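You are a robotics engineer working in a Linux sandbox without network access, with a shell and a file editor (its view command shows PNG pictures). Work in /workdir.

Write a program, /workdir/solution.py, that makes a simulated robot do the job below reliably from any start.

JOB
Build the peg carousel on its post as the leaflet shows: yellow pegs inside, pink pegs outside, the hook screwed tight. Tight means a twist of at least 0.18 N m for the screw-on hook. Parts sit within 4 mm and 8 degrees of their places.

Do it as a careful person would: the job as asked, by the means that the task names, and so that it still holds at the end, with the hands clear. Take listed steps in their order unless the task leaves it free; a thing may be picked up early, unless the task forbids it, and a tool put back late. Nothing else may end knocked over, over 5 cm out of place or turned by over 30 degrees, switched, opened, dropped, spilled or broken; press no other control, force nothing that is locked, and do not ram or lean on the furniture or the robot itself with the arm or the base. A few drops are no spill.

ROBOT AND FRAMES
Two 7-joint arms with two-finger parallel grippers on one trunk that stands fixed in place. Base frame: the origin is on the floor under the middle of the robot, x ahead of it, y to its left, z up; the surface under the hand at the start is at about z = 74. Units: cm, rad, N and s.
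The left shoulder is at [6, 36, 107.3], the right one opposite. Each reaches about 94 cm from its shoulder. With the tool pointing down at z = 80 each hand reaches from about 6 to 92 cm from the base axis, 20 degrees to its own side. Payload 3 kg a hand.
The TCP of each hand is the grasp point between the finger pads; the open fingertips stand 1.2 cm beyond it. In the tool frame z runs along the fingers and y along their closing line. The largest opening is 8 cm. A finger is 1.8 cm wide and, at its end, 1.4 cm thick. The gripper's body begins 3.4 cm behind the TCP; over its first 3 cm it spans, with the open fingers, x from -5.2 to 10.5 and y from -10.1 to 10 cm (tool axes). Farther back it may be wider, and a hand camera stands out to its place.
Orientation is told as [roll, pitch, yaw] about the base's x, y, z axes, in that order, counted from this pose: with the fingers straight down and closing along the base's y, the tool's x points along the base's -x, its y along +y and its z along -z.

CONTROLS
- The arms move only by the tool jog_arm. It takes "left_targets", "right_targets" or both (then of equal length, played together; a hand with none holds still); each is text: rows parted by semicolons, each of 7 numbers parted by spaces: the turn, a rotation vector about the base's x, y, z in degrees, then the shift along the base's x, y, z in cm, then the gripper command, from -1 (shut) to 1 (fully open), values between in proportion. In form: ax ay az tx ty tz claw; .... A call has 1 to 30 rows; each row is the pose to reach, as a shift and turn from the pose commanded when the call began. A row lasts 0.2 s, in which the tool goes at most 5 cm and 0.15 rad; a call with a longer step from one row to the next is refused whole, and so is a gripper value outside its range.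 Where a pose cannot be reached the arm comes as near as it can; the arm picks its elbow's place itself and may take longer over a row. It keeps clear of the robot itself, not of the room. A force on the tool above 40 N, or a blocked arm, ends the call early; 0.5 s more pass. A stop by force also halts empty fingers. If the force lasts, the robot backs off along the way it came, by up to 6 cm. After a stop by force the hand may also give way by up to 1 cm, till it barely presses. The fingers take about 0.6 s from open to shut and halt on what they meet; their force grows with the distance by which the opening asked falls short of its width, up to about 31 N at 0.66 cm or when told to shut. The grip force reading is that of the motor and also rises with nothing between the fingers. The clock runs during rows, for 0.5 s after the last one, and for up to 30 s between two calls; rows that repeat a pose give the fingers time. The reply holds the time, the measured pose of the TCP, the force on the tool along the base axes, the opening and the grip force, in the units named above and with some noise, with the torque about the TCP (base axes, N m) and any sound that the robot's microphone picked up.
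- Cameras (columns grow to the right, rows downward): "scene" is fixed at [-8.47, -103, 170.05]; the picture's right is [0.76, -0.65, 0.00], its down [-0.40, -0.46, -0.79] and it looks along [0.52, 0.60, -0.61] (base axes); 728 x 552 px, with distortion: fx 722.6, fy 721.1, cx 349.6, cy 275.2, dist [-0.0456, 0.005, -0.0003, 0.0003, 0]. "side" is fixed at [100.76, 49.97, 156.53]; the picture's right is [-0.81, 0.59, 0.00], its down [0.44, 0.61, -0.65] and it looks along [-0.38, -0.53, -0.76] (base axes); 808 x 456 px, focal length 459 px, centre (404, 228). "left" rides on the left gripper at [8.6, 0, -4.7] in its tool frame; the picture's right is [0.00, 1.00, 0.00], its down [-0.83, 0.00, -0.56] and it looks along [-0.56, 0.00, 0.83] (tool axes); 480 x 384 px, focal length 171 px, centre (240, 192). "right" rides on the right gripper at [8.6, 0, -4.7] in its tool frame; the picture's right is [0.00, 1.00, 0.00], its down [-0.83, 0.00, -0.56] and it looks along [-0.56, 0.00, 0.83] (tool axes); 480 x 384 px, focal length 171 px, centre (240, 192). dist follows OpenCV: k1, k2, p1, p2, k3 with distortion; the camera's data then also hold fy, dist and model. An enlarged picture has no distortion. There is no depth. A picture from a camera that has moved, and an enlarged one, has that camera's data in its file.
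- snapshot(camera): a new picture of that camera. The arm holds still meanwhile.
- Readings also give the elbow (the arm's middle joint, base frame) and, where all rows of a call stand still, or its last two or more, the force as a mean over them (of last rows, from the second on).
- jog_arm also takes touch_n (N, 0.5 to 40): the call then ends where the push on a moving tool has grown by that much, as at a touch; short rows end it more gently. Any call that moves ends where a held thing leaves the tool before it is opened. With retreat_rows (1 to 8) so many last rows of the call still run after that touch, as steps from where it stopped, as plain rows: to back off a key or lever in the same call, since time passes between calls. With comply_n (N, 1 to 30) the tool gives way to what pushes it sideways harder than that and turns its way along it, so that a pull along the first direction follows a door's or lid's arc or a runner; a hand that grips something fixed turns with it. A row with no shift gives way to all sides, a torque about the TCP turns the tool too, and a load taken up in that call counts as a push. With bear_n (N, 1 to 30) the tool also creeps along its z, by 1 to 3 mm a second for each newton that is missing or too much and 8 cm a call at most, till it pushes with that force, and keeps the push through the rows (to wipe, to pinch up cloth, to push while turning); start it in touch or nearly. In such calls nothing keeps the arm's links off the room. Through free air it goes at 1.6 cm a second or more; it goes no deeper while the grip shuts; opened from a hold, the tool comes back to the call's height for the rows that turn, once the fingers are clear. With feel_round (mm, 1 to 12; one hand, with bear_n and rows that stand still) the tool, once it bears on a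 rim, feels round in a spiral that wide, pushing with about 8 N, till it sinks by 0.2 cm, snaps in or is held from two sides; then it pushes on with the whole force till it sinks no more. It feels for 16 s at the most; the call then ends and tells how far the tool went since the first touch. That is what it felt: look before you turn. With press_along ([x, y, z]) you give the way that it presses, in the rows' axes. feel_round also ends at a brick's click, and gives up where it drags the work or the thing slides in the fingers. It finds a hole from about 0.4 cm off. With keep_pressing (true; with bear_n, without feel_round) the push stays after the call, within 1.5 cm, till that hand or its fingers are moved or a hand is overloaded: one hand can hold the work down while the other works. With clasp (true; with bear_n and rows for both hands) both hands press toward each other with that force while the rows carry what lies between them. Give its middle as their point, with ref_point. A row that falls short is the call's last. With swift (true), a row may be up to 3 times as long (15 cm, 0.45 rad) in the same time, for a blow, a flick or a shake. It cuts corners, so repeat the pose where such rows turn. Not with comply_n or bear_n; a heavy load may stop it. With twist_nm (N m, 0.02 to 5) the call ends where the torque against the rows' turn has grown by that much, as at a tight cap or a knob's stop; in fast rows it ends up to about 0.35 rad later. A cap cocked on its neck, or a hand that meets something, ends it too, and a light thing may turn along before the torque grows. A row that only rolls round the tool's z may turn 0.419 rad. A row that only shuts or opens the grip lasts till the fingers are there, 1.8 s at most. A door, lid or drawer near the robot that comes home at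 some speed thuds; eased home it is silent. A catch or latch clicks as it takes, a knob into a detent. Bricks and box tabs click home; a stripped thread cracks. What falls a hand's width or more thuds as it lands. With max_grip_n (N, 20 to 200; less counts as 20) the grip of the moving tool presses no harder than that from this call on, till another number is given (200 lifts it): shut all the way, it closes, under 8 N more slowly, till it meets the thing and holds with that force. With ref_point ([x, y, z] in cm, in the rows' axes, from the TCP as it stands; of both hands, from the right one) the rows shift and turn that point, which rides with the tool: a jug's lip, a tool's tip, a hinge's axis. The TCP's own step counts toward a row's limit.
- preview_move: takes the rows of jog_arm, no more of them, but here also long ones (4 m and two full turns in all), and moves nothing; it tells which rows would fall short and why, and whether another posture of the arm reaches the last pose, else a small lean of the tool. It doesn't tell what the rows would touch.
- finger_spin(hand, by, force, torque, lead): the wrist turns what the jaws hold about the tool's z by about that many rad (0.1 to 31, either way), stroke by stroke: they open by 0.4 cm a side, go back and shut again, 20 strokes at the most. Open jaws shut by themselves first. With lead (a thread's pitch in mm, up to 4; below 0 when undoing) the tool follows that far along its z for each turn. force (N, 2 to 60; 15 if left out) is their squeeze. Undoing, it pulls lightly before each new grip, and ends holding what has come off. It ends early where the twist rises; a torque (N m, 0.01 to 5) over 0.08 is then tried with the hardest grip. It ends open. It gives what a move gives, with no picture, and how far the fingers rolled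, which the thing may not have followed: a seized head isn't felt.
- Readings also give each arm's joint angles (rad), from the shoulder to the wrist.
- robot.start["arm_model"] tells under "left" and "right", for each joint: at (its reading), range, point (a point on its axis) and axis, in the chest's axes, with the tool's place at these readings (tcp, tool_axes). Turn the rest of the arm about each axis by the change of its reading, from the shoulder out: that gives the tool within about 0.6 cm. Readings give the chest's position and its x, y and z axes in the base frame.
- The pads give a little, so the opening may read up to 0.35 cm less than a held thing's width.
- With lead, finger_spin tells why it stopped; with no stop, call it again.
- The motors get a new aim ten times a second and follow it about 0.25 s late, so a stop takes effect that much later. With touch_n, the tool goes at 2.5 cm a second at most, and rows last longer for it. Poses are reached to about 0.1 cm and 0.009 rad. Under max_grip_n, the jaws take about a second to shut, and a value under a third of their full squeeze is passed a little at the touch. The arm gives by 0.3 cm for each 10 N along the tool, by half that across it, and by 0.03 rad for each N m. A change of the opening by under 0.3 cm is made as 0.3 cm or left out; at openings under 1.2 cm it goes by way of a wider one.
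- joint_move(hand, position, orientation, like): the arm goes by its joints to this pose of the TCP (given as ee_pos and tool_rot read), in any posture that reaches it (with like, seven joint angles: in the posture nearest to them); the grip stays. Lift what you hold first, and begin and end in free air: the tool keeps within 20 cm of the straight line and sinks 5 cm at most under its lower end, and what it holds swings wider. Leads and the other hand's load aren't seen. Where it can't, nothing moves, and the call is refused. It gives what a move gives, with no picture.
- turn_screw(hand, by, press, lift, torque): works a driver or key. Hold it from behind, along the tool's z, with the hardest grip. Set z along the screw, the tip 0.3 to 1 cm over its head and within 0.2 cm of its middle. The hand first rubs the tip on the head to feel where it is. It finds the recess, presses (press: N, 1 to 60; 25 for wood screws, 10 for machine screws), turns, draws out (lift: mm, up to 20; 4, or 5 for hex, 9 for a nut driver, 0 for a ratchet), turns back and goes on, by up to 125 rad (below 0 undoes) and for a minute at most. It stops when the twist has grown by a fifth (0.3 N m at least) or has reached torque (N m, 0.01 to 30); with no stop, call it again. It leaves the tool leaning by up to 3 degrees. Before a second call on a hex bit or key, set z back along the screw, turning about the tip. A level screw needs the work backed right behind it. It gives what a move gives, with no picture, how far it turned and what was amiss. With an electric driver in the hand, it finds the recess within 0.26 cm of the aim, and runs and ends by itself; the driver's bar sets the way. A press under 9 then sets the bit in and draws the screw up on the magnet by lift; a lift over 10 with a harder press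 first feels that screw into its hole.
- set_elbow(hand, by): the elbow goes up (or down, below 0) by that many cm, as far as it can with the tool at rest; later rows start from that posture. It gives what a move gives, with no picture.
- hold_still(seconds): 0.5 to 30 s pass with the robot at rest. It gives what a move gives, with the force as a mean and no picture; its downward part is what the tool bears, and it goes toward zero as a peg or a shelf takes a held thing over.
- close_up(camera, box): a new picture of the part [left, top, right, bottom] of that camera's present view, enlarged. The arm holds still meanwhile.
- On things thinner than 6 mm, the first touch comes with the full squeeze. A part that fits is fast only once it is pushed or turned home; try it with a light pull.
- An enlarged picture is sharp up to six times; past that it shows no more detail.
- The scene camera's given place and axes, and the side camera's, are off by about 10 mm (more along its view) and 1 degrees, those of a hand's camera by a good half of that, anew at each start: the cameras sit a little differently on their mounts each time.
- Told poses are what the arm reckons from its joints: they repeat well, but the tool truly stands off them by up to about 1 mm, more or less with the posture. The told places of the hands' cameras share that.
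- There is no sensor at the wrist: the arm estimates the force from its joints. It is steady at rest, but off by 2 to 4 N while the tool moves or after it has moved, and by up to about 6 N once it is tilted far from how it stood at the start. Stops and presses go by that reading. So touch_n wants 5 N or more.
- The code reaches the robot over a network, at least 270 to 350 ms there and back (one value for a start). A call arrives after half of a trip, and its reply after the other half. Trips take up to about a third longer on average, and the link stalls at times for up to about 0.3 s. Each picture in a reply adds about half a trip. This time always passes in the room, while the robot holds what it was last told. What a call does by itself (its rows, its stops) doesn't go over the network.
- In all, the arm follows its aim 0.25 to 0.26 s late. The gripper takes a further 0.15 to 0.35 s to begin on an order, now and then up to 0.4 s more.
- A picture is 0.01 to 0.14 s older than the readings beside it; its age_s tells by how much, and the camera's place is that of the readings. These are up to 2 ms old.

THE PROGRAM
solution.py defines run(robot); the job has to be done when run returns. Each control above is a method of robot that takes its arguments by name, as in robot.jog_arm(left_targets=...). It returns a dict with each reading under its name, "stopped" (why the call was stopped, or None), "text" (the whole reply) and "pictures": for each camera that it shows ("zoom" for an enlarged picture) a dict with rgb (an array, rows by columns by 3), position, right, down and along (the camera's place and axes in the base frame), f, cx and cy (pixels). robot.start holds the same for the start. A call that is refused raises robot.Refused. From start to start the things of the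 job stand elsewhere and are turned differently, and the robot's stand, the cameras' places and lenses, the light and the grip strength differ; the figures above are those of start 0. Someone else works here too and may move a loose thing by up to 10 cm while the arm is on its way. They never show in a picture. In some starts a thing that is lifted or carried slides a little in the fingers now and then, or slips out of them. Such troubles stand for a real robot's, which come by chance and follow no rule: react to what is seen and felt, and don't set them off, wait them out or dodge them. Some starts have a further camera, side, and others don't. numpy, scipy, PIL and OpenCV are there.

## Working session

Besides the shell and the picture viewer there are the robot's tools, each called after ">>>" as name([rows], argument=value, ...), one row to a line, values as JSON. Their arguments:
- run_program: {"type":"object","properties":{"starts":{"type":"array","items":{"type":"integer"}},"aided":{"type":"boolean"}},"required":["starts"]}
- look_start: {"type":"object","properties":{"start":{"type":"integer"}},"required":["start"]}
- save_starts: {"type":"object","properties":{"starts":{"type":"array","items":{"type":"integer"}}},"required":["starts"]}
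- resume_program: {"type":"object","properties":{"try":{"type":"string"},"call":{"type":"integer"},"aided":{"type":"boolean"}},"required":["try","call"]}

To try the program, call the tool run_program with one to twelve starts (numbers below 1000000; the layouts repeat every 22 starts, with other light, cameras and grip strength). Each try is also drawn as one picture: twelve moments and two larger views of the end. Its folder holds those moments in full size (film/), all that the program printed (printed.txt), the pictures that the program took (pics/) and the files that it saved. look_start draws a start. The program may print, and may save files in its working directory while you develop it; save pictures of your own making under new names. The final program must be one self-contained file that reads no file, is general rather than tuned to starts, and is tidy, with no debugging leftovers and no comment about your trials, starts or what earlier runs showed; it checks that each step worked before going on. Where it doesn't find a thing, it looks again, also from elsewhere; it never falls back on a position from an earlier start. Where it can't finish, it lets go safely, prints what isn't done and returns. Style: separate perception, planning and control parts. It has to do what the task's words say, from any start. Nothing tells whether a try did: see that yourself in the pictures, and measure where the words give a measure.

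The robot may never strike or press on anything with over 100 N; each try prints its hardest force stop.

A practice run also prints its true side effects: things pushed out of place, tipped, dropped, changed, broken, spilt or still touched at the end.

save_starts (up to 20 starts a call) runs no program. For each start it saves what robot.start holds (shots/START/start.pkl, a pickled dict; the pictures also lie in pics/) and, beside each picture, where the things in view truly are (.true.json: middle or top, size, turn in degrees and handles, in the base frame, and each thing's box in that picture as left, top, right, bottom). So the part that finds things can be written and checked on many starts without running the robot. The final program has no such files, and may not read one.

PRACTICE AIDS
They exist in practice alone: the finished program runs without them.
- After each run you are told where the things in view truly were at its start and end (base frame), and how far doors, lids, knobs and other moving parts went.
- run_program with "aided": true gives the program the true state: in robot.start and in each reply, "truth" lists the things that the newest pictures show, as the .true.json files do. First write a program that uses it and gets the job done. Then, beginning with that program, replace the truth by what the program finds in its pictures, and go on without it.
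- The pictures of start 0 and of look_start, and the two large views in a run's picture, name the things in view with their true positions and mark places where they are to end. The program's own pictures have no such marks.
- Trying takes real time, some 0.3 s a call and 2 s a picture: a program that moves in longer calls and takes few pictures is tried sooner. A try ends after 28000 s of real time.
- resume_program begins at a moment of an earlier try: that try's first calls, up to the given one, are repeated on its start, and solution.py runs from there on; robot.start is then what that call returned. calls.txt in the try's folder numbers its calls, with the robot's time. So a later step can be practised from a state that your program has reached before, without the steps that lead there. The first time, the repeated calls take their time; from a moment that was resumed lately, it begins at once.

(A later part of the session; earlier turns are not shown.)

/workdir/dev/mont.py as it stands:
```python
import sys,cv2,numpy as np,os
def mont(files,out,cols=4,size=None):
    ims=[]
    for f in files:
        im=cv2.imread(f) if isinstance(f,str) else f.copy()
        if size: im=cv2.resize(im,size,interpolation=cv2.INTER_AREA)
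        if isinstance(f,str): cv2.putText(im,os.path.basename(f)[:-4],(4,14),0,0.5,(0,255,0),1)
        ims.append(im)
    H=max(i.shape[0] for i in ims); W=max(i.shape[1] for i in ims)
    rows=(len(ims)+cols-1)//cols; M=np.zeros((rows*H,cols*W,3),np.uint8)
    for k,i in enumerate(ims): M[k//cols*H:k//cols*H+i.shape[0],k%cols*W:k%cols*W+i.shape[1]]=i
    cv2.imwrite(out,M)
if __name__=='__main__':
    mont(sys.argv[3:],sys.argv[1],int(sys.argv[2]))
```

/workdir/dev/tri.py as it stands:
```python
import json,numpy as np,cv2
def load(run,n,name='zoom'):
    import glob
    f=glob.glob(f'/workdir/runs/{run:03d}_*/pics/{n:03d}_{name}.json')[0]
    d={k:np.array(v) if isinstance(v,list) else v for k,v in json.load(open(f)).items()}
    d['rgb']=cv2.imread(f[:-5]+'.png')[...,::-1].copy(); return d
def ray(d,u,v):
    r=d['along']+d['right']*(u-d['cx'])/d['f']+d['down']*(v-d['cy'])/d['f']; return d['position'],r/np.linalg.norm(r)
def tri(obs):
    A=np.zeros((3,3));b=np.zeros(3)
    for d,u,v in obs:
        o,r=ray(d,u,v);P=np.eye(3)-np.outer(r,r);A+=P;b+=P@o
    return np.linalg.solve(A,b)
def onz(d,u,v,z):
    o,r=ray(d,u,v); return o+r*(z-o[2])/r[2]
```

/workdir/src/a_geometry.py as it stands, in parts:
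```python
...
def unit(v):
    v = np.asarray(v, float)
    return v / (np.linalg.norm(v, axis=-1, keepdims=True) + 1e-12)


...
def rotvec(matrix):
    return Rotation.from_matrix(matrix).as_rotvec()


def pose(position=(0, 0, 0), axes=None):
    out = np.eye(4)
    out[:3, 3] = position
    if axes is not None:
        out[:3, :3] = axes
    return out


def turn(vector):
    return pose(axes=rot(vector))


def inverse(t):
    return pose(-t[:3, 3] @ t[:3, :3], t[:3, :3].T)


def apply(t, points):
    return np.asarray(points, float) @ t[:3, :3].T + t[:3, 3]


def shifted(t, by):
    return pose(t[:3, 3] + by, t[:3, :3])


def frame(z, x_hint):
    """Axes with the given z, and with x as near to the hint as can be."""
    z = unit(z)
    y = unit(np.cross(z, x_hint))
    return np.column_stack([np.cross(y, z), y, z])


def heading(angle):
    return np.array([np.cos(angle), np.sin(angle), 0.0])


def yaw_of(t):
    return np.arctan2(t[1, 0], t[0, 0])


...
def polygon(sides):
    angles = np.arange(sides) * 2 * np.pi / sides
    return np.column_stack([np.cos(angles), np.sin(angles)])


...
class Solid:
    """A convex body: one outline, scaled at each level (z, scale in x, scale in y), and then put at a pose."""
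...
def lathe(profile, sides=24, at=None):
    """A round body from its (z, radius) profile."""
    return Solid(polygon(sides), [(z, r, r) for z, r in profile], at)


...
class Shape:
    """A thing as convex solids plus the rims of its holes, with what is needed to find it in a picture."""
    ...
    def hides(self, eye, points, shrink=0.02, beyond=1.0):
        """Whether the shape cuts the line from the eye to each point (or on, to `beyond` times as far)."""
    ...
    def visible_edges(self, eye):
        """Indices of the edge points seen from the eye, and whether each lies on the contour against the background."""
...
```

View /workdir/dev/m.png

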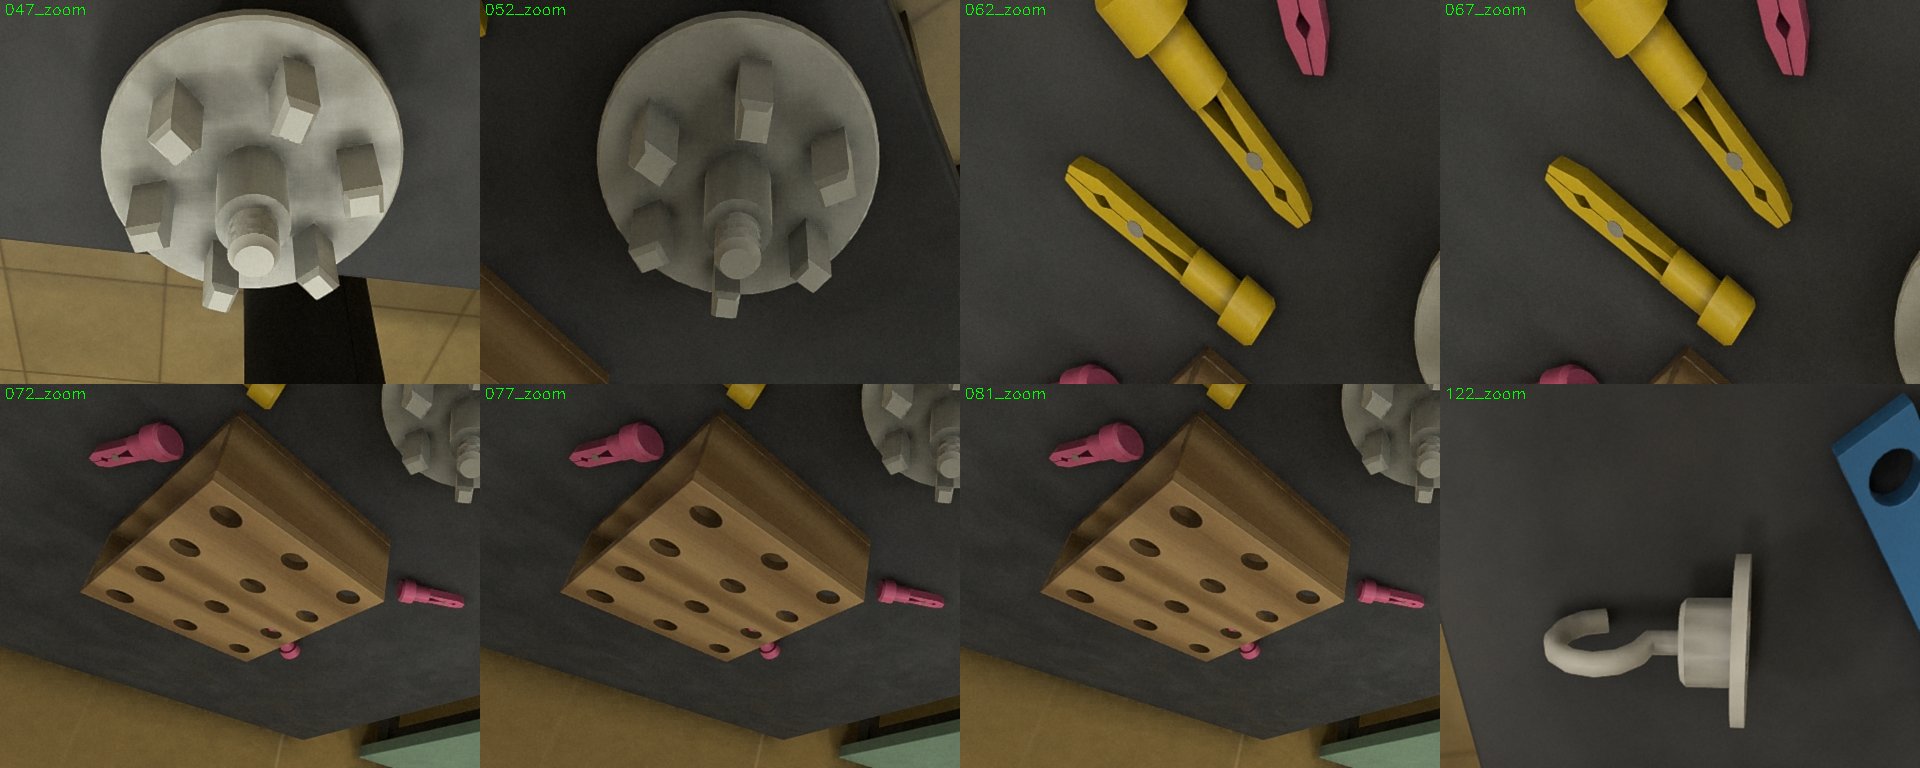

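```bash
cd /workdir; python3 - <<'EOF'
import sys; sys.path.insert(0,'dev')
from tri import *
import pickle,json
np.set_printoptions(precision=2,suppress=True,linewidth=200)
# colour statistics in hand cameras, using the truth
from collections import defaultdict
rows=defaultdict(list)
for s in range(22):
    d=pickle.load(open(f'shots/{s}/start.pkl','rb'))
    for c in('left','right'):
        p=d['pictures'][c]; im=p['rgb'].astype(float)
        T=json.load(open(f'shots/{s}/pics/000_{c}.true.json'))['things']
        sub=im[:200].reshape(-1,3); S=sub.sum(1); sat=(sub.max(1)-sub.min(1))/(sub.max(1)+1)
        tab=np.median(sub[(sat<0.3)&(S<330)&(S>60)],0); w=tab.mean()/tab
        out=[]
        for t in T:
            if 'box' not in t: continue
            l,tp,r,b=t['box']; px=(im[max(tp,0):b,max(l,0):r]*w).reshape(-1,3)
            if len(px)<50: continue
            ch=px/px.sum(1,keepdims=True)
            if t['name']=='carousel arm': m=ch[:,2]-ch[:,0]>0.15; k='blue'
            elif t['name']=='carousel hub': m=px.sum(1)>1.6*tab.sum(); k='white'
            else:
                m1=(ch[:,0]-ch[:,1]>0.15)&(ch[:,2]>ch[:,1]*0.9); m2=ch[:,2]<0.13
                m,k=(m1,'pink') if m1.sum()>m2.sum() else (m2,'yellow')
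            if m.sum()>30: rows[k].append([*np.median(ch[m],0),np.median(px[m].sum(1))/tab.sum()])
        rows['table'].append([*(tab/tab.sum()),tab.mean()])
        # wood + floor
        px=sub*w; ch=px/(px.sum(1,keepdims=True)+1e-6)
for k,v in rows.items():
    v=np.array(v); print(k,len(v),'min',v.min(0),'med',np.median(v,0),'max',v.max(0))
L=lambda n:load(6,n)
for n,pts in((72,[(200,130),(300,100),(130,130),(400,330),(50,300)]),(88,[(240,250),(170,210),(200,210)]),(47,[(450,330),(200,150),(50,100)]),(52,[(300,130),(100,200)])):
    im=L(n)['rgb'].astype(float)
    for u,v in pts:
        c=im[v-3:v+4,u-3:u+4].mean((0,1)); print(n,u,v,c,c/c.sum())
EOF
```

```text
white 39 min [0.33 0.33 0.32 1.95] med [0.34 0.34 0.33 2.56] max [0.34 0.34 0.33 2.92]
blue 211 min [0.16 0.32 0.43 0.67] med [0.19 0.33 0.48 1.35] max [0.24 0.34 0.5  2.66]
yellow 210 min [0.48 0.39 0.   0.56] med [0.5  0.41 0.09 1.44] max [0.6  0.42 0.12 2.16]
pink 117 min [0.44 0.21 0.28 0.86] med [0.46 0.24 0.3  1.63] max [0.49 0.26 0.32 2.32]
table 44 min [ 0.33  0.33  0.29 36.33] med [ 0.35  0.34  0.31 57.  ] max [ 0.37  0.35  0.34 77.67]
72 200 130 [114.59  88.61  54.45] [0.44 0.34 0.21]
72 300 100 [79.02 60.57 34.88] [0.45 0.35 0.2 ]
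72 130 130 [50.33 39.14 24.39] [0.44 0.34 0.21]
72 400 330 [46.49 42.67 32.76] [0.38 0.35 0.27]
72 50 300 [90.18 73.37 38.67] [0.45 0.36 0.19]
88 240 250 [110.51  84.49  53.67] [0.44 0.34 0.22]
88 170 210 [100.41  95.14  85.02] [0.36 0.34 0.3 ]
88 200 210 [99.   95.65 89.14] [0.35 0.34 0.31]
47 450 330 [110.    91.49  54.29] [0.43 0.36 0.21]
47 200 150 [135.51 134.22 119.27] [0.35 0.35 0.31]
47 50 100 [75.2  75.18 71.1 ] [0.34 0.34 0.32]
52 300 130 [83.57 82.1  71.67] [0.35 0.35 0.3 ]
52 100 200 [27.98 26.41 21.49] [0.37 0.35 0.28]<stdin>:20: RuntimeWarning: invalid value encountered in divide
```

```bash
cd /workdir; cat > src/c_fit.py <<'EOF'


# ======================================================================================================================
# Perception, part 1: pictures, and the fitting of known shapes to their edges
# ======================================================================================================================

def ramp(values, low, high):
    return np.clip((values - low) / (high - low), 0, 1)


def sample(image, pixels):
    """The image at these (column, row) places; the first pixel spans 0 to 1."""
    flat = (pixels.reshape(-1, 2) - 0.5).astype(np.float32)
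    count = len(flat)
    flat = np.vstack([flat, np.zeros((-count % 256 + 256, 2), np.float32)]).reshape(-1, 256, 2)
    values = cv2.remap(image, flat, None, cv2.INTER_LINEAR, borderMode=cv2.BORDER_REPLICATE)
    return values.reshape(-1, *image.shape[2:])[:count].reshape(pixels.shape[:-1] + image.shape[2:])


@dataclass
class Camera:
    """What has been learnt about a camera: how it truly sits on its mount, and its colour for the grey table."""
    correction: np.ndarray = field(default_factory=lambda: np.eye(4))
    grey: np.ndarray = field(default_factory=lambda: np.full(3, 55.0))


class View:
    """One picture with its camera's place, and the robot's own parts that may hide things in it."""

    def __init__(self, picture, camera, blockers=()):
        axes = Rotation.from_matrix(np.column_stack([picture["right"], picture["down"], picture["along"]]))
        self.told = pose(picture["position"], axes.as_matrix())
        self.camera, self.blockers = camera, list(blockers)
        self.rgb = picture["rgb"]
        self.f, self.centre = float(picture["f"]), np.array([picture["cx"], picture["cy"]], float)
        self.size = np.array(self.rgb.shape[1::-1])
        self._cache = {}

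    @property
    def at(self):
        return self.told @ self.camera.correction

    @property
    def eye(self):
        return self.at[:3, 3]

    def project(self, points):
        local = apply(inverse(self.at), points)
        depth = local[..., 2]
        return local[..., :2] / np.maximum(depth, 0.5)[..., None] * self.f + self.centre, depth

    def frames(self, points, margin=2):
        pixels, depth = self.project(points)
        return (depth > 1) & ((pixels > margin) & (pixels < self.size - margin)).all(-1)

    def blocked(self, points, things=(), grow=0.1):
        """Whether the robot or one of these things lies between the camera and each point."""
        out = np.zeros(len(points), bool)
        for thing in (*self.blockers, *things):
            back = inverse(thing.at)
            out |= thing.shape.hides(apply(back, self.eye), apply(back, points), -grow, 0.99)
        return out

    def blurred(self, sigma):
        if sigma not in self._cache:
            self._cache[sigma] = cv2.GaussianBlur(self.rgb.astype(np.float32), (0, 0), sigma)
        return self._cache[sigma]

    def colour(self, name):
        """For each pixel, from 0 to 1, how well it shows the named colour."""
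        if name not in self._cache:
            rgb = self.blurred(0.7) / self.camera.grey.astype(np.float32)
            total = rgb.sum(2) + 0.08
            red, green, blue = (rgb[..., i] / total for i in range(3))
            tint = np.maximum(np.abs(red - blue), np.abs(red - green))
            self._cache[name] = {
                "blue": lambda: ramp(blue - red, 0.08, 0.2),
                "pink": lambda: ramp(red - green, 0.06, 0.15) * ramp(blue - green, -0.05, 0.0),
                "yellow": lambda: ramp(green - blue, 0.16, 0.25),
                "wood": lambda: ramp(red - blue, 0.09, 0.15) * ramp(green - blue, 0.2, 0.16) * ramp(green - blue, 0.02, 0.06),
                "white": lambda: ramp(tint, 0.13, 0.08) * ramp(total / 3 / self.table_shade(total / 3, tint), 1.3, 1.75),
                "grey": lambda: ramp(tint, 0.11, 0.07) * ramp(total / 3, 1.9, 1.6) * ramp(total / 3, 0.2, 0.3),
            }[name]().astype(np.float32)
        return self._cache[name]

    @staticmethod
    def table_shade(brightness, tint):
        """How bright the table is in this picture, which may lie in the robot's shadow."""
        neutral = brightness[(tint < 0.08) & (brightness > 0.25) & (brightness < 1.6)]
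        return np.percentile(neutral, 50) if neutral.size > 500 else 1.0


@dataclass(eq=False)
class Thing:
    kind: str
    shape: Shape
    at: np.ndarray
    colour: str = None

    @property
    def middle(self):
        return apply(self.at, self.shape.middle)

    def moved(self, at):
        return Thing(self.kind, self.shape, at, self.colour)

    def skin(self):
        return apply(self.at, self.shape.skin)

    def distance(self, points):
        return self.shape.distance(apply(inverse(self.at), points))


@dataclass
class Edges:
    """Edge points of a thing, and how far (cm, along `across`) the picture shows each edge from there."""
    index: np.ndarray
    points: np.ndarray
    across: np.ndarray
    offset: np.ndarray
    weight: np.ndarray
    length: np.ndarray
    pixel: np.ndarray


def measure_edges(thing, view, reach, others=()):
    """Looks for each visible edge of the thing in the picture, up to `reach` cm to either side."""
    shape = thing.shape
    index, across, contour = shape.visible_edges(apply(inverse(thing.at), view.eye))
    points, across = apply(thing.at, shape.points[index]), across @ thing.at[:3, :3].T
    keep = view.frames(points, 4)
    keep[keep] = ~view.blocked(points[keep], others)
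    index, points, across, contour = index[keep], points[keep], across[keep], contour[keep]
    if len(index) < 5:
        return None
    tangents = shape.tangents[index] @ thing.at[:3, :3].T
    pixels = view.project(points)[0]
    along = (view.project(points + 0.01 * tangents)[0] - pixels) / 0.01
    outward = (view.project(points + 0.01 * across)[0] - pixels) / 0.01
    normal = unit(along)[:, ::-1] * (1, -1)
    scale = (normal * outward).sum(1)
    normal, scale = normal * np.sign(scale)[:, None], np.abs(scale) + 1e-6
    span = np.maximum(reach * scale, 2.5)
    steps = np.linspace(-1, 1, 25) * span[:, None]
    stride = span / 12
    sigma = 0.7 * 2 ** int(np.clip(np.round(np.log2(np.median(stride) / 0.7)), 0, 3))
    line = pixels[:, None] + steps[..., None] * normal[:, None]
    aside = (along * shape.length[index, None] / 3)[:, None]
    half = (np.maximum(stride, 1.0)[:, None] * normal)[:, None]
    image = view.blurred(sigma)
    outer = sum(sample(image, line + half + k * aside) for k in (-1, 0, 1)) / 3
    inner = sum(sample(image, line - half + k * aside) for k in (-1, 0, 1)) / 3
    change = np.linalg.norm(outer - inner, axis=2)
    strength = change / (np.linalg.norm(outer + inner, axis=2) / 2 + 40)
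    merit = np.sqrt(strength)
    if thing.colour:
        mask = view.colour(thing.colour)
        within, without = sample(mask, line - 1.7 * half), sample(mask, line + 1.7 * half)
        merit = merit * np.where(contour[:, None], 0.25 + 1.2 * np.maximum(within - without, 0),
                                 0.3 + 0.7 * np.maximum(within, without))
    peak = np.zeros(change.shape, bool)
    peak[:, 1:-1] = (change[:, 1:-1] >= change[:, :-2]) & (change[:, 1:-1] > change[:, 2:])
    best = np.argmax(peak * merit * np.exp(-1.2 * np.linspace(-1, 1, 25) ** 2), axis=1).clip(1, 23)
    rows = np.arange(len(best))
    before, top, after = (change[rows, best + k] for k in (-1, 0, 1))
    fine = np.clip(0.5 * (before - after) / np.minimum(before - 2 * top + after, -1e-6), -0.5, 0.5)
    weight = peak[rows, best] * ramp(merit[rows, best], 0.13, 0.36)
    seen_length = shape.length[index] * np.linalg.norm(along, axis=1) / scale
    return Edges(index, points, across, (steps[rows, best] + fine * stride) / scale, weight, seen_length.clip(0, 1), 1 / scale)


def twisted(at, step, about):
    """The pose after a small shift and a small turn round a point."""
    return pose(about + step[:3]) @ turn(step[3:]) @ pose(-about) @ at


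def looseness(shift, rise, tilt, spin):
    """How far a fit may move a thing: sideways and up (cm), tilted and turned about the vertical (rad)."""
    return np.array([shift, shift, rise, tilt, tilt, spin])


FREE = looseness(5, 5, 1, 1)
FLAT = looseness(5, 0.05, 0.002, 1)


def edge_weights(edges, reach):
    noise = 0.012 + 0.4 * edges.pixel
    band = np.maximum(0.6 * reach, 2.5 * noise)
    return edges.weight * edges.length / noise ** 2 / (1 + (2 * edges.offset / band) ** 2) ** 2


def fit(things, views, loose=FREE, reaches=(0.6, 0.4, 0.25, 0.15, 0.1), others=(), cameras=()):
    """Moves the things till their edges lie on those in the pictures; the mounts of `cameras` are fitted too."""
    count = len(things)
    first = [thing.at.copy() for thing in things]
    spread = np.concatenate([np.tile(loose, count) if np.ndim(loose) == 1 else np.ravel(loose),
                             np.tile([0.5, 0.5, 0.6, 0.012, 0.012, 0.012], len(cameras))])
    slot = {id(camera): count + k for k, camera in enumerate(cameras)}
    for reach in np.repeat(reaches, 2):
        drift = [np.r_[thing.middle - apply(at, thing.shape.middle), rotvec(thing.at[:3, :3] @ at[:3, :3].T)]
                 for thing, at in zip(things, first)]
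        drift += [np.r_[camera.correction[:3, 3], rotvec(camera.correction[:3, :3])] for camera in cameras]
        normal, pull = np.diag(spread ** -2.0), -np.concatenate(drift) / spread ** 2
        for (k, thing), view in itertools.product(enumerate(things), views):
            edges = measure_edges(thing, view, reach, [other for other in (*things, *others) if other is not thing])
            if edges is None:
                continue
            slope = np.zeros((len(edges.points), len(spread)))
            slope[:, 6 * k:6 * k + 6] = np.hstack([edges.across, np.cross(edges.points - thing.middle, edges.across)])
            if id(view.camera) in slot:
                axes, at = view.at[:3, :3], 6 * slot[id(view.camera)]
                slope[:, at:at + 6] = -np.hstack([edges.across @ axes, np.cross(edges.points - view.eye, edges.across) @ axes])
            weights = edge_weights(edges, reach)
            normal += slope.T @ (slope * weights[:, None])
            pull += slope.T @ (weights * edges.offset)
        steps = np.linalg.solve(normal, pull).reshape(-1, 6)
        for thing, step in zip(things, steps):
            thing.at = twisted(thing.at, step, thing.middle)
        for camera, step in zip(cameras, steps[count:]):
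            camera.correction = camera.correction @ pose(step[:3], rot(step[3:]))


def edge_agreement(thing, views, others=(), within=0.06):
    """The share of the thing's visible edges that the pictures show where they should be."""
    found = total = 0.0
    for view in views:
        edges = measure_edges(thing, view, 0.15, others)
        if edges is not None:
            found += (edges.length * np.minimum(2 * edges.weight, 1) * (np.abs(edges.offset) < within + edges.pixel)).sum()
            total += edges.length.sum()
    return found / total if total > 3 else 0.0
EOF
cat > dev/measure.py <<'EOF'
import sys; sys.path.insert(0,'/workdir/dev')
for f in('a_geometry','c_fit'): exec(open(f'/workdir/src/{f}.py').read())
from tri import load
from mont import mont
np.set_printoptions(precision=3,suppress=True,linewidth=200)
_p=pieces; _mem={'on':None,'list':None,'i':0}
def pieces(length,spacing):
    if _mem['on']=='use':
        _mem['i']+=1; return _mem['list'][_mem['i']-1]
    r=_p(length,spacing)
    if _mem['on']=='rec': _mem['list'].append(r)
    return r
def arm(L=12.45,w=1.35,t=1.3,bx=1.05,by=.92,h=2.8,sx=.6,sy=.5,h1=5.45,h2=10.75,r=.85):
    return Shape([box((bx,L),(-w,w),(0,t)),box((-bx,bx),(-by,by),(0,h))],[rim(SQUARE*(sx,sy),0,0,h),rim(polygon(20)*r,h1,0,t),rim(polygon(20)*r,h2,0,t)])
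def hub(R=5.1,z0=2.4,z1=2.9,pr=3.6,px=.57,py=.47,pz=5.5,pc=5.15,tx=.42,ty=.33,br=1.2,bz=5.7,sr=.8,sz=7.15,st=.62):
    pins=[Solid(SQUARE,[(z1,px,py),(pc,px,py),(pz,tx,ty)],turn(Z*k*np.pi/3)@pose((pr,0,0))) for k in range(6)]
    return Shape([lathe([(z0,R),(z1,R)],48),lathe([(z1,br),(bz,br)]),lathe([(bz,sr),(sz,sr),(7.4,st)]),*pins])
def peg(hr=1.1,hz=1.35,hc=.2,ht=.92,sr=.78,sz=3.05,cw=.65,ct=.45,cz=6.0,tw=.3,tt=.45):
    return Shape([lathe([(-hz,hr),(-hc,hr),(0,ht)]),lathe([(-sz,sr),(-hz,sr)]),Solid(SQUARE,[(-6.9,tw,tt),(-cz,cw,ct),(-sz,cw,ct)])])
def post(b=3.8,t=1.0,r=1.4,H=9.0,hr=.92,hz=1.7,hh=1.95,ht=.7,tx=1.1,ty=6.0,tz=.25):
    return Shape([box((-b,b),(-b,b),(0,t)),box((-tx,tx),(-ty,ty),(0,tz)),lathe([(t,r),(H,r)]),lathe([(H,hr),(H+hz,hr),(H+hh,ht)],6)])
def hook(R=2.9,t=.45,cr=1.45,cz=2.15,ch=2.35,ct=1.25,sr=.4,sz=3.4,rz=5.2,rr=1.5,rx=0,tr=.45,a0=-1.3,a1=3.2):
    an=np.linspace(a0,a1,11); P=np.column_stack([rx+rr*np.cos(an),0*an,rz+rr*np.sin(an)])
    P=np.vstack([(0,0,sz),P])
    return Shape([lathe([(0,R),(t,R)],40),lathe([(t,cr),(cz,cr),(ch,ct)])],soft=[rod((0,0,ch),(0,0,sz),sr),*[rod(a,b,tr) for a,b in zip(P,P[1:])]])
def rack(a=9.4,b=6.9,H=6.5,t=.8,px=4.7,py=4.7,r=.9,w=.6,f=.5):
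    return Shape([box((-a,a),(-b,b),(H-t,H)),box((-a,a),(-b,b),(0,f)),box((-a,-a+w),(-b,b),(f,H-t)),box((a-w,a),(-b,b),(f,H-t))],[rim(polygon(16)*r,i*px,j*py,H) for i in(-1.5,-.5,.5,1.5) for j in(-1,0,1)],0.4)
def draw(view,things,others=()):
    im=view.rgb[...,::-1].copy()
    for t in things:
        e=measure_edges(t,view,0.15,[o for o in (*things,*others) if o is not t])
        if e is None: continue
        for p,w,o in zip(view.project(e.points)[0],e.weight,e.offset):
            cv2.circle(im,(int((p[0]-.5)*16),int((p[1]-.5)*16)),14,(0,255,0) if w>.2 and abs(o)<.05 else (0,0,255),-1,cv2.LINE_AA,4)
    return im
import inspect
class Par:
    def __init__(s,fn,colour,ats,views,loose,fixed=(),**kw):
        s.fn=fn; s.d={k:v.default for k,v in inspect.signature(fn).parameters.items()}; s.d.update(kw); s.d0=dict(s.d)
        s.free=[k for k in s.d if k not in fixed]; s.views=views; s.loose=loose
        s.build(); s.things=[Thing(fn.__name__,s.shape,a,colour) for a in ats]; s.first=[a.copy() for a in ats]
    def build(s):
        _mem.update(on='rec',list=[]); s.shape=s.fn(**s.d); s.J=[]
        for k in s.free:
            _mem.update(on='use',i=0); s.J.append((s.fn(**{**s.d,k:s.d[k]+1e-3}).points-s.shape.points)/1e-3)
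        _mem['on']=None; s.J=np.array(s.J)
        for t in getattr(s,'things',[]): t.shape=s.shape
def solve(pars,cams,reaches,dims=True,jitter=0.03):
    for reach in reaches:
        n=6*len(cams); offs=[]
        for p in pars: offs.append(n); n+=len(p.free)+6*len(p.things)
        views=list({id(v):v for p in pars for v in p.views}.values()); vo={id(v):n+3*i for i,v in enumerate(views)}; n+=3*len(views)
        N=np.zeros((n,n)); b=np.zeros(n)
        for i,c in enumerate(cams):
            sp=np.array([.5,.5,.5,.012,.012,.012]); N[range(6*i,6*i+6),range(6*i,6*i+6)]+=sp**-2.; b[6*i:6*i+6]-=np.r_[c.correction[:3,3],rotvec(c.correction[:3,:3])]/sp**2
        for v in views:
            if not hasattr(v,'j'): v.j=np.zeros(3)
            o=vo[id(v)]; N[range(o,o+3),range(o,o+3)]+=jitter**-2; b[o:o+3]-=v.j/jitter**2
        for p,o in zip(pars,offs):
            m=len(p.free); sd=.3 if dims else 1e-4
            N[range(o,o+m),range(o,o+m)]+=sd**-2
            if dims: b[o:o+m]-=np.array([p.d[k]-p.d0[k] for k in p.free])/sd**2
            for k,(t,a) in enumerate(zip(p.things,p.first)):
                q=o+m+6*k; N[range(q,q+6),range(q,q+6)]+=p.loose**-2.; b[q:q+6]-=np.r_[t.at[:3,3]-a[:3,3],rotvec(t.at[:3,:3]@a[:3,:3].T)]/p.loose**2
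                for v in p.views:
                    e=measure_edges(t,v,reach)
                    if e is None: continue
                    S=np.zeros((len(e.points),n)); S[:,q:q+6]=np.hstack([e.across,np.cross(e.points-t.at[:3,3],e.across)])
                    if m: S[:,o:o+m]=np.einsum('kij,ij->ik',p.J[:,e.index],e.across@t.at[:3,:3])
                    i=[id(c) for c in cams].index(id(v.camera)); A=v.at[:3,:3]
                    S[:,6*i:6*i+6]=-np.hstack([e.across@A,np.cross(e.points-v.eye,e.across)@A]); S[:,vo[id(v)]:vo[id(v)]+3]=-e.across
                    w=edge_weights(e,reach); N+=S.T@(S*w[:,None]); b+=S.T@(w*e.offset)
        x=np.linalg.solve(N,b)
        for i,c in enumerate(cams): c.correction=c.correction@pose(x[6*i:6*i+3],rot(x[6*i+3:6*i+6]))
        for v in views: d=x[vo[id(v)]:vo[id(v)]+3]; v.j+=d; v.told=shifted(v.told,d)
        for p,o in zip(pars,offs):
            for i,k in enumerate(p.free): p.d[k]+=x[o+i]
            for k,t in enumerate(p.things): q=o+len(p.free)+6*k; t.at=twisted(t.at,x[q:q+6],t.at[:3,3])
            if dims: p.build()
def report(pars,cams):
    for c in cams: print('cam',c.correction[:3,3],np.degrees(rotvec(c.correction[:3,:3])))
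    for p in pars:
        print(p.fn.__name__,', '.join(f'{k}={v:.3f}' for k,v in p.d.items()))
        for t in p.things: print('   ',t.at[:3,3],t.middle,'z',t.at[:3,2],'yaw %.1f'%np.degrees(yaw_of(t.at)),'agree %.2f'%edge_agreement(t,p.views))
if __name__=='__main__':
    cl,cr=Camera(grey=np.array([56.,56,53])),Camera(grey=np.array([58.,56,52]))
    V=lambda c,*ns:[View(load(6,n),c) for n in ns]
    flat=looseness(3,.005,.001,1)
    A=Par(arm,'blue',[pose((50.6,-37.9,74),rot(Z*np.radians(88)))@pose((5.7,0,0))@turn(Z*np.pi)],V(cr,128,133,138),flat)
    P=Par(post,None,[pose((63.6,-15.5,74))],V(cr,88,89,94,95,100,101),flat)
    K=Par(hook,'white',[pose((50.9,-22.4,76.9),frame((-1,0.04,-.12),(0,0,1)))],V(cr,107,112,118,122),FREE)
    H=Par(hub,'white',[pose((46,14.9,74),rot(Z*np.radians(-71)))],V(cl,36,41,47,52),flat)
    pars=[A,H]; cams=[cl,cr]
    solve(pars,cams,[1.2,1.2,1,.8,.6,.6,.4,.4],dims=False); report(pars,cams)
    pars=[A,H,P,K]
    solve(pars,cams,[.8,.6,.6,.4,.4],dims=False)
    solve(pars,cams,[.5,.4,.4,.3,.3,.2,.2,.15,.15,.1,.1,.1]); report(pars,cams)
    ims=[draw(v,p.things) for p in pars for v in p.views]
    mont(ims[:7]+ims[7:13:2]+ims[13:15],'/workdir/dev/m.png',4)
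EOF
time python3 dev/measure.py
```

```text
cam [-0.546  0.058 -0.23 ] [0.074 0.13  0.123]
cam [ 0.293 -0.092 -0.305] [1.103 0.416 0.065]
arm L=12.450, w=1.350, t=1.300, bx=1.050, by=0.920, h=2.800, sx=0.600, sy=0.500, h1=5.450, h2=10.750, r=0.850
    [ 50.902 -32.27   74.   ] [ 50.717 -37.968  75.394] z [ 0.001 -0.001  1.   ] yaw -91.9 agree 0.85
hub R=5.100, z0=2.400, z1=2.900, pr=3.600, px=0.570, py=0.470, pz=5.500, pc=5.150, tx=0.420, ty=0.330, br=1.200, bz=5.700, sr=0.800, sz=7.150, st=0.620
    [45.906 14.984 74.   ] [45.907 14.983 78.9  ] z [ 0. -0.  1.] yaw -70.5 agree 0.80
cam [-0.466  0.091 -0.272] [ 0.081 -0.16   0.334]
cam [ 0.438 -0.457 -0.901] [0.288 0.566 0.2  ]
arm L=12.488, w=1.355, t=1.165, bx=1.030, by=0.935, h=2.762, sx=0.626, sy=0.518, h1=5.296, h2=10.791, r=0.880
    [ 50.667 -32.195  74.   ] [ 50.483 -37.921  75.383] z [-0.  0.  1.] yaw -91.8 agree 0.99
hub R=5.124, z0=2.488, z1=2.904, pr=3.512, px=0.603, py=0.504, pz=5.605, pc=5.350, tx=0.450, ty=0.348, br=1.212, bz=5.698, sr=0.806, sz=7.064, st=0.606
    [45.916 14.982 74.   ] [45.92  14.981 78.944] z [ 0.001 -0.     1.   ] yaw -70.9 agree 0.87
post b=4.000, t=0.973, r=1.593, H=8.607, hr=0.919, hz=1.841, hh=2.121, ht=0.699, tx=1.185, ty=6.188, tz=0.218
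    [ 62.98  -15.044  74.   ] [ 62.982 -15.043  79.365] z [0. 0. 1.] yaw 0.2 agree 0.92
hook R=2.908, t=0.524, cr=1.498, cz=2.401, ch=2.371, ct=1.249, sr=0.411, sz=3.483, rz=5.413, rr=1.698, rx=0.001, tr=0.420, a0=-1.390, a1=3.253
    [ 50.968 -22.253  76.922] [ 47.274 -22.13   76.336] z [-0.987  0.033 -0.156] yaw 178.2 agree 0.84
real	0m12.890s
user	0m15.191s
sys	0m0.211s
```

View /workdir/dev/m.png

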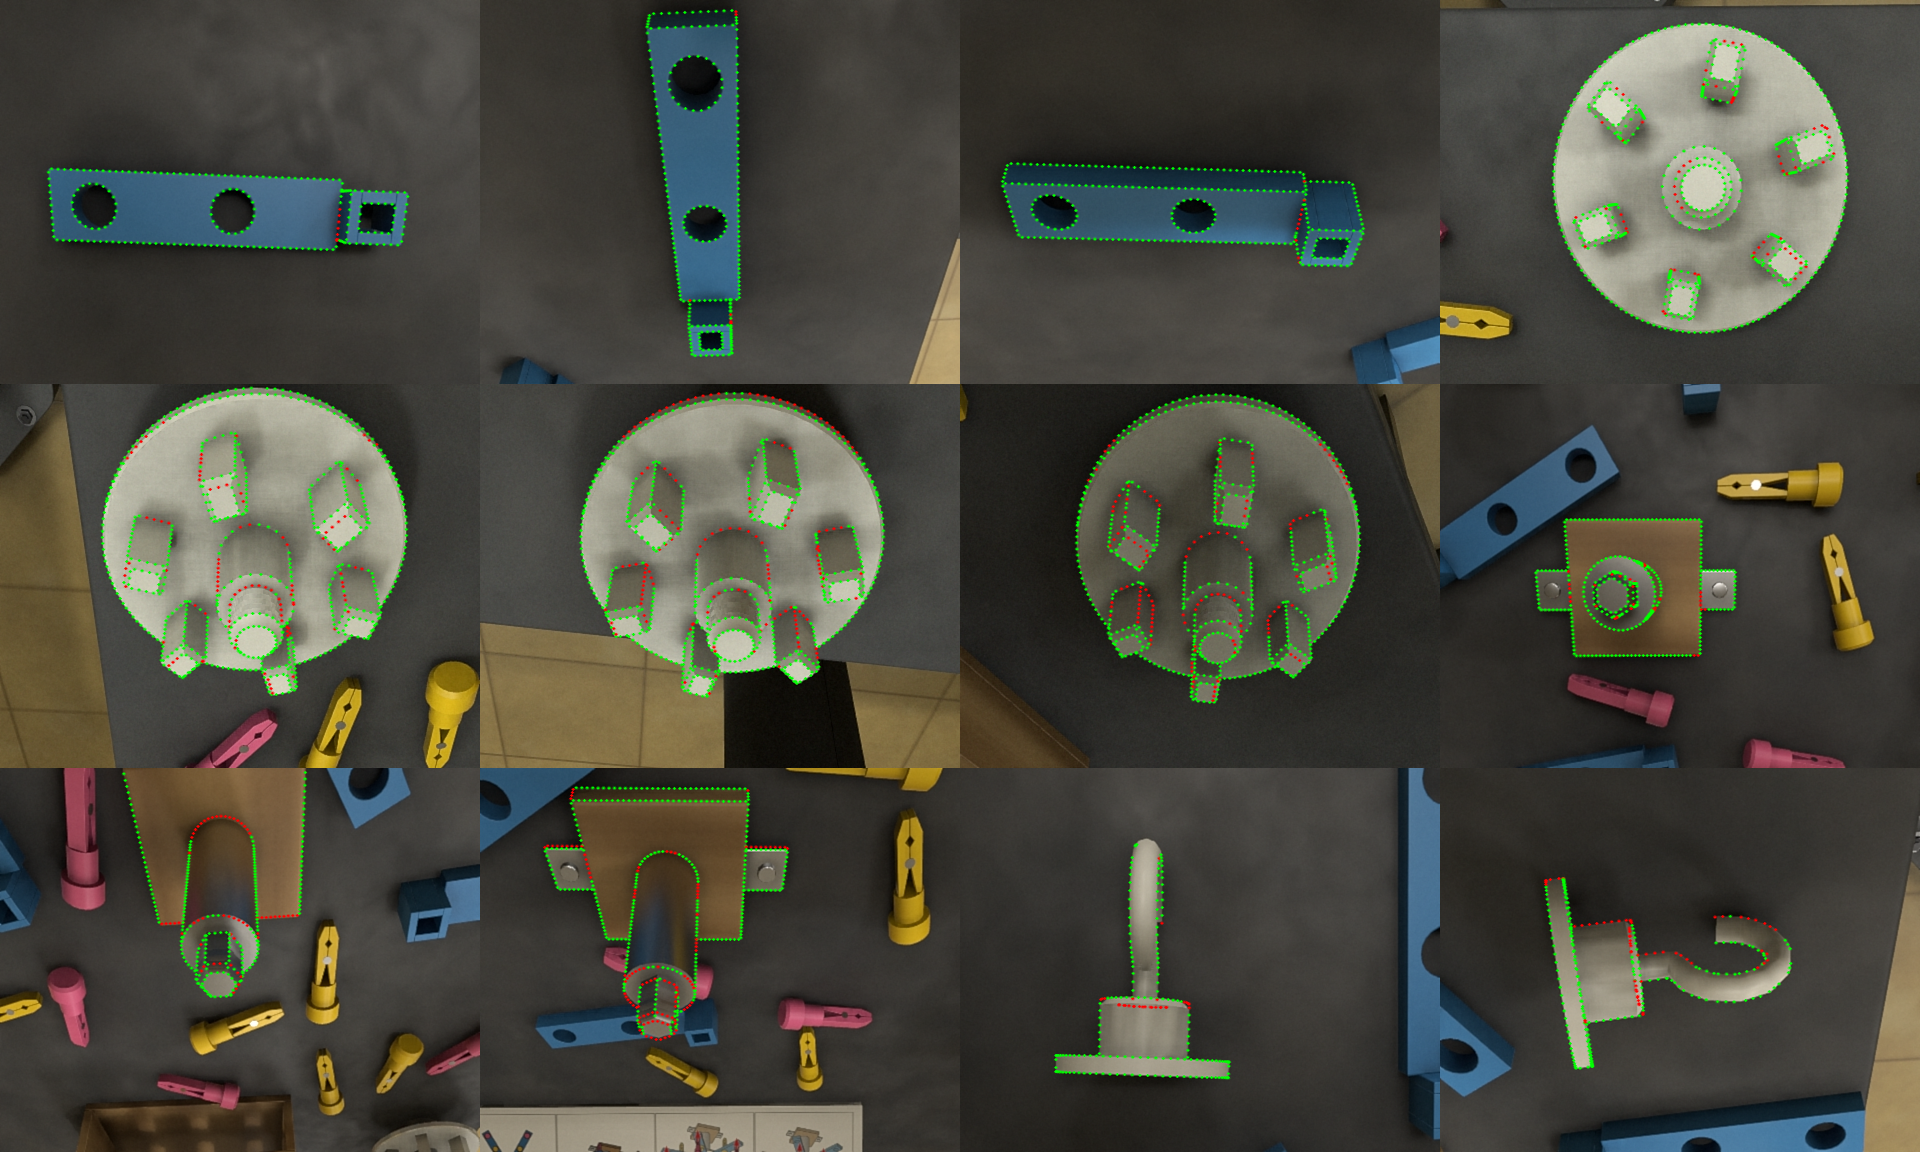

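```bash
cd /workdir; cat > dev/m2.py <<'EOF'
import sys; sys.path.insert(0,'/workdir/dev')
from measure import *
cl=Camera(pose((-0.466,0.091,-0.272),rot(np.radians([0.081,-0.16,0.334]))),np.array([56.,56,53]))
cr=Camera(pose((0.438,-0.457,-0.901),rot(np.radians([0.288,0.566,0.2]))),np.array([58.,56,52]))
def ortho(n,yaw,axis,off,out):
    v=View(load(6,n),cl); T=pose((55,-20,110),rot(Z*yaw)@FINGERS_DOWN)
    s=np.arange(-12,12,0.04); z=np.arange(-22,3,0.04); S,Zz=np.meshgrid(s,z)
    P=np.stack([S,0*S+off,Zz] if axis==0 else [0*S+off,S,Zz],-1)
    im=sample(v.rgb,v.project(apply(T,P))[0])[...,::-1].copy()
    for a in range(-12,12,2):
        u=int((a+12)/.04); cv2.line(im,(u,0),(u,im.shape[0]),(0,255,0) if a==0 else (0,150,0),1); cv2.putText(im,str(a),(u+2,12),0,.4,(0,0,255))
    for a in range(-22,3,2):
        u=int((a+22)/.04); cv2.line(im,(0,u),(im.shape[1],u),(0,255,0) if a==0 else (0,150,0),1); cv2.putText(im,str(a),(2,u-2),0,.4,(0,0,255))
    return im
mont([ortho(7,0,0,0,0),ortho(21,np.pi/2,1,0,0),ortho(26,np.pi,0,0,0)],'/workdir/dev/m.png',3)
def onplane(n,u,v_,yaw,axis,off):
    v=View(load(6,n),cl); T=pose((55,-20,110),rot(Z*yaw)@FINGERS_DOWN); C=inverse(T)@v.at
    r=C[:3,:3]@np.r_[(np.array([u,v_])-v.centre)/v.f,1]; o=C[:3,3]; return o+r*(off-o[axis])/r[axis]
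print('finger yz',[onplane(22,u-1440,v-384,np.pi/2,0,-0.9)[1:] for u,v in((1620,469),(1663,470),(1663,534),(1620,525),(1590,580),(1590,616),(1631,616),(1631,590),(1722,470),(1767,469),(1798,580))])
print('box',[onplane(22,u-1440,v-384,np.pi/2,0,-5.2)[1:] for u,v in((1643,645),(1749,643))],[onplane(21,u-960,v-384,np.pi/2,0,-5.2)[1:] for u,v in((1183,569),)])
print('box xz',[onplane(8,u-480,v,0,1,1.5)[::2] for u,v in((823,267),(887,267),(884,375),(821,375))])
print('palm xz',[onplane(8,u-480,v,0,1,9.5)[::2] for u,v in((675,205),(800,205),(668,260),(807,260),(808,380))])
print('palm xz',[onplane(7,u,v,0,1,9.)[::2] for u,v in((217,200),(284,200),(219,235),(280,235))])
print('finger xz',[onplane(8,u-480,v,0,1,5.4)[::2] for u,v in((703,50),(768,50),(735,38))],[onplane(8,u-480,v,0,1,6.5)[::2] for u,v in((699,200),(775,200))])
EOF
python3 dev/m2.py
```

```text
finger yz [array([2.39 , 1.209]), array([0.982, 1.174]), array([ 1.005, -0.729]), array([ 2.434, -0.45 ]), array([ 3.496, -2.131]), array([ 3.538, -3.266]), array([ 2.132, -3.273]), array([ 2.114, -2.45 ]), array([-0.952,  1.165]), array([-2.427,  1.187]), array([-3.557, -2.166])]
box [array([ 1.566, -4.474]), array([-1.6  , -4.434])] [array([ 1.627, -8.019])]
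box xz [array([-3.043, -4.465]), array([-5.222, -4.476]), array([-5.297, -8.059]), array([-3.076, -8.046])]
palm xz [array([ 1.568, -3.441]), array([-1.521, -3.456]), array([ 1.772, -4.715]), array([-1.724, -4.733]), array([-1.819, -7.68 ])]
palm xz [array([ 1.807, -8.553]), array([-1.84 , -8.574]), array([  1.74 , -10.479]), array([ -1.661, -10.499])]
finger xz [array([0.9  , 1.014]), array([-0.906,  1.005]), array([0.011, 1.302])] [array([ 1.039, -2.96 ]), array([-1.082, -2.971])]
```

View /workdir/dev/m.png

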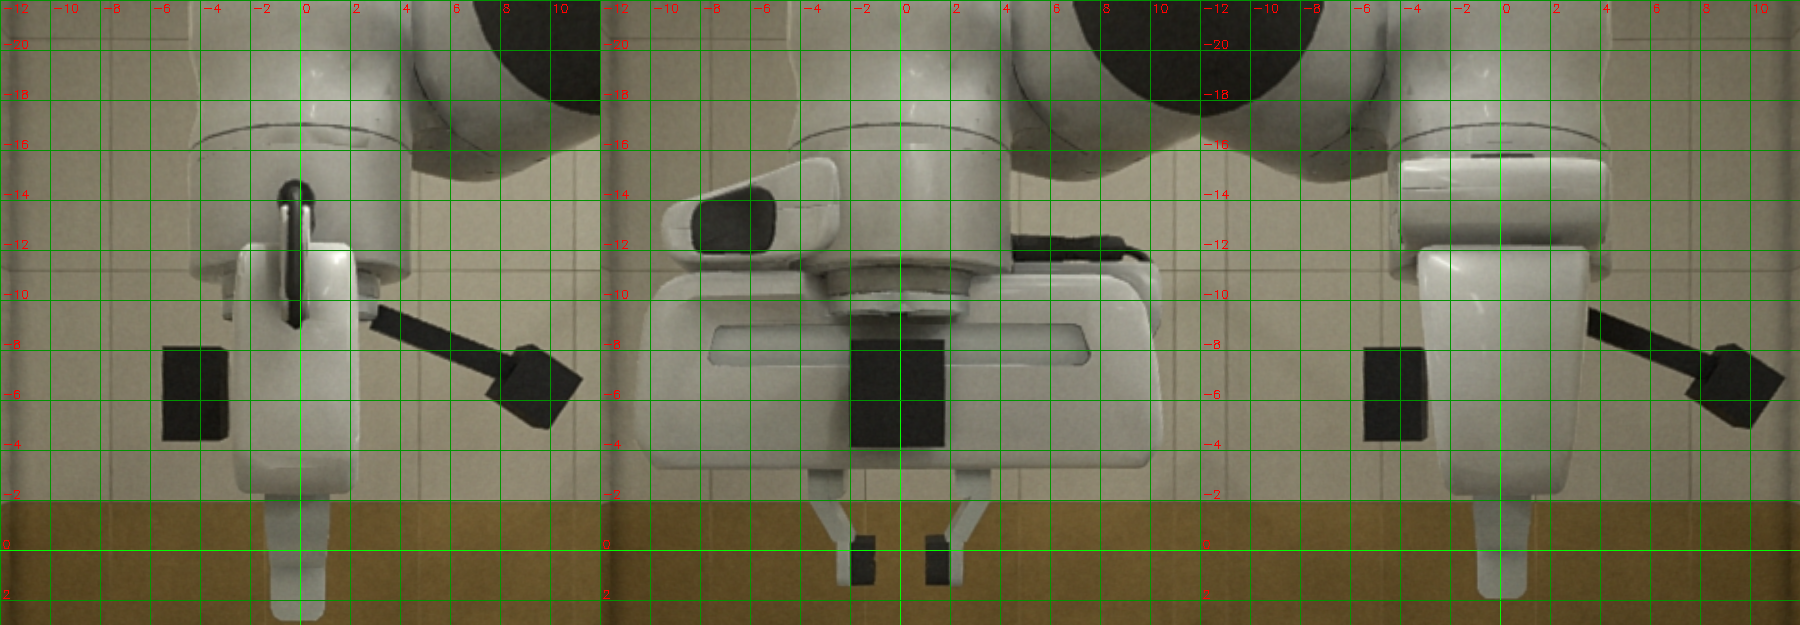

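```bash
cd /workdir; cat > dev/m3.py <<'EOF'
import sys; sys.path.insert(0,'/workdir/dev')
from measure import *
cl=Camera(pose((-0.466,0.091,-0.272),rot(np.radians([0.081,-0.16,0.334]))),np.array([56.,56,53]))
cr=Camera(pose((0.438,-0.457,-0.901),rot(np.radians([0.288,0.566,0.2]))),np.array([58.,56,52]))
def onz(v,u,w,z):
    r=v.at[:3,:3]@np.r_[(np.array([u,w])-v.centre)/v.f,1]; return v.eye+r*(z-v.eye[2])/r[2]
v=View(load(6,72),cl)
for z in(80,80.5,81): print(z,[onz(v,u,w-384,z)[:2] for u,w in((216,479),(80,593),(247,661),(385,600))])
print([onz(v,u,w-384,74)[:2] for u,w in((238,414),(391,547))])
print([onz(v,u,w-384,80.5)[:2] for u,w in((226,516),(184,548),(149,574),(119,596),(294,561),(348,597))])
v=View(load(6,142),cr)
a,b=onz(v,977-960,77,74.1),onz(v,1319-960,75,74.1); print(a,b)
for z in(94,96,98,100): c,d=onz(v,1003-960,319,z),onz(v,1309-960,316,z); print(c,d,np.linalg.norm(c-d),np.linalg.norm(a-b))
def pegat(c,yaw,tilt):
    R=rot(Z*np.radians(yaw))@rot(Y*np.radians(tilt)); return pose(c,R)
V=lambda c,*ns:[View(load(6,n),c) for n in ns]
ats=[]
for c,d in(((57.2,-6.6,74.8),90),((63.2,-2.2,74.8),19)):
    z=heading(np.radians(d))*np.cos(.12)+Z*np.sin(.12); ats.append(pose(np.array(c)+3.45*z,frame(z,np.cross(Z,z))))
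P=Par(peg,'yellow',ats,V(cr,88,94,95,100,101),FREE)
ats=[]
for c,d in(((50.8,3.7,74.8),-98),((56.1,5.1,74.8),100)):
  pass
solve([P],[cr],[.5,.4,.3,.3],dims=False)
solve([P],[cr],[.3,.3,.2,.2,.15,.15,.1,.1,.1]); report([P],[cr])
mont([draw(v,P.things) for v in P.views[:4]],'/workdir/dev/m.png',4)
EOF
python3 dev/m3.py
```

```text
80 [array([59.305,  8.327]), array([79.241,  8.353]), array([78.89 , 22.605]), array([59.377, 22.524])]
80.5 [array([58.785,  8.174]), array([78.25 ,  8.199]), array([77.907, 22.114]), array([58.855, 22.035])]
81 [array([58.264,  8.02 ]), array([77.258,  8.044]), array([76.924, 21.623]), array([58.333, 21.546])]
[array([59.449,  8.194]), array([59.625, 22.762])]
[array([60.974, 10.036]), array([66.137, 10.074]), array([71.16 , 10.075]), array([76.133, 10.059]), array([60.99 , 15.039]), array([61.032, 20.124])]
[ 89.418 -39.546  74.1  ] [89.036  2.332 74.1  ]
[130.422 -57.348  94.   ] [128.377  12.329  94.   ] 69.70719523643542 41.87937930896544
[122.577 -51.885  96.   ] [120.781   9.322  96.   ] 61.23302205564577 41.87937930896544
[114.733 -46.422  98.   ] [113.185   6.314  98.   ] 52.7588488748561 41.87937930896544
[106.889 -40.959 100.   ] [105.589   3.307 100.   ] 44.28467569406642 41.87937930896544
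cam [ 0.426 -0.509 -0.832] [0.266 0.499 0.375]
peg hr=1.100, hz=1.337, hc=0.188, ht=0.815, sr=0.769, sz=2.945, cw=0.584, ct=0.432, cz=6.109, tw=0.303, tt=0.410
    [57.148 -3.237 75.234] [57.155 -6.666 74.853] z [-0.002  0.994  0.111] yaw -180.0 agree 0.89
    [66.368 -1.23  75.22 ] [63.121 -2.33  74.836] z [0.941 0.319 0.111] yaw 108.7 agree 0.94
```

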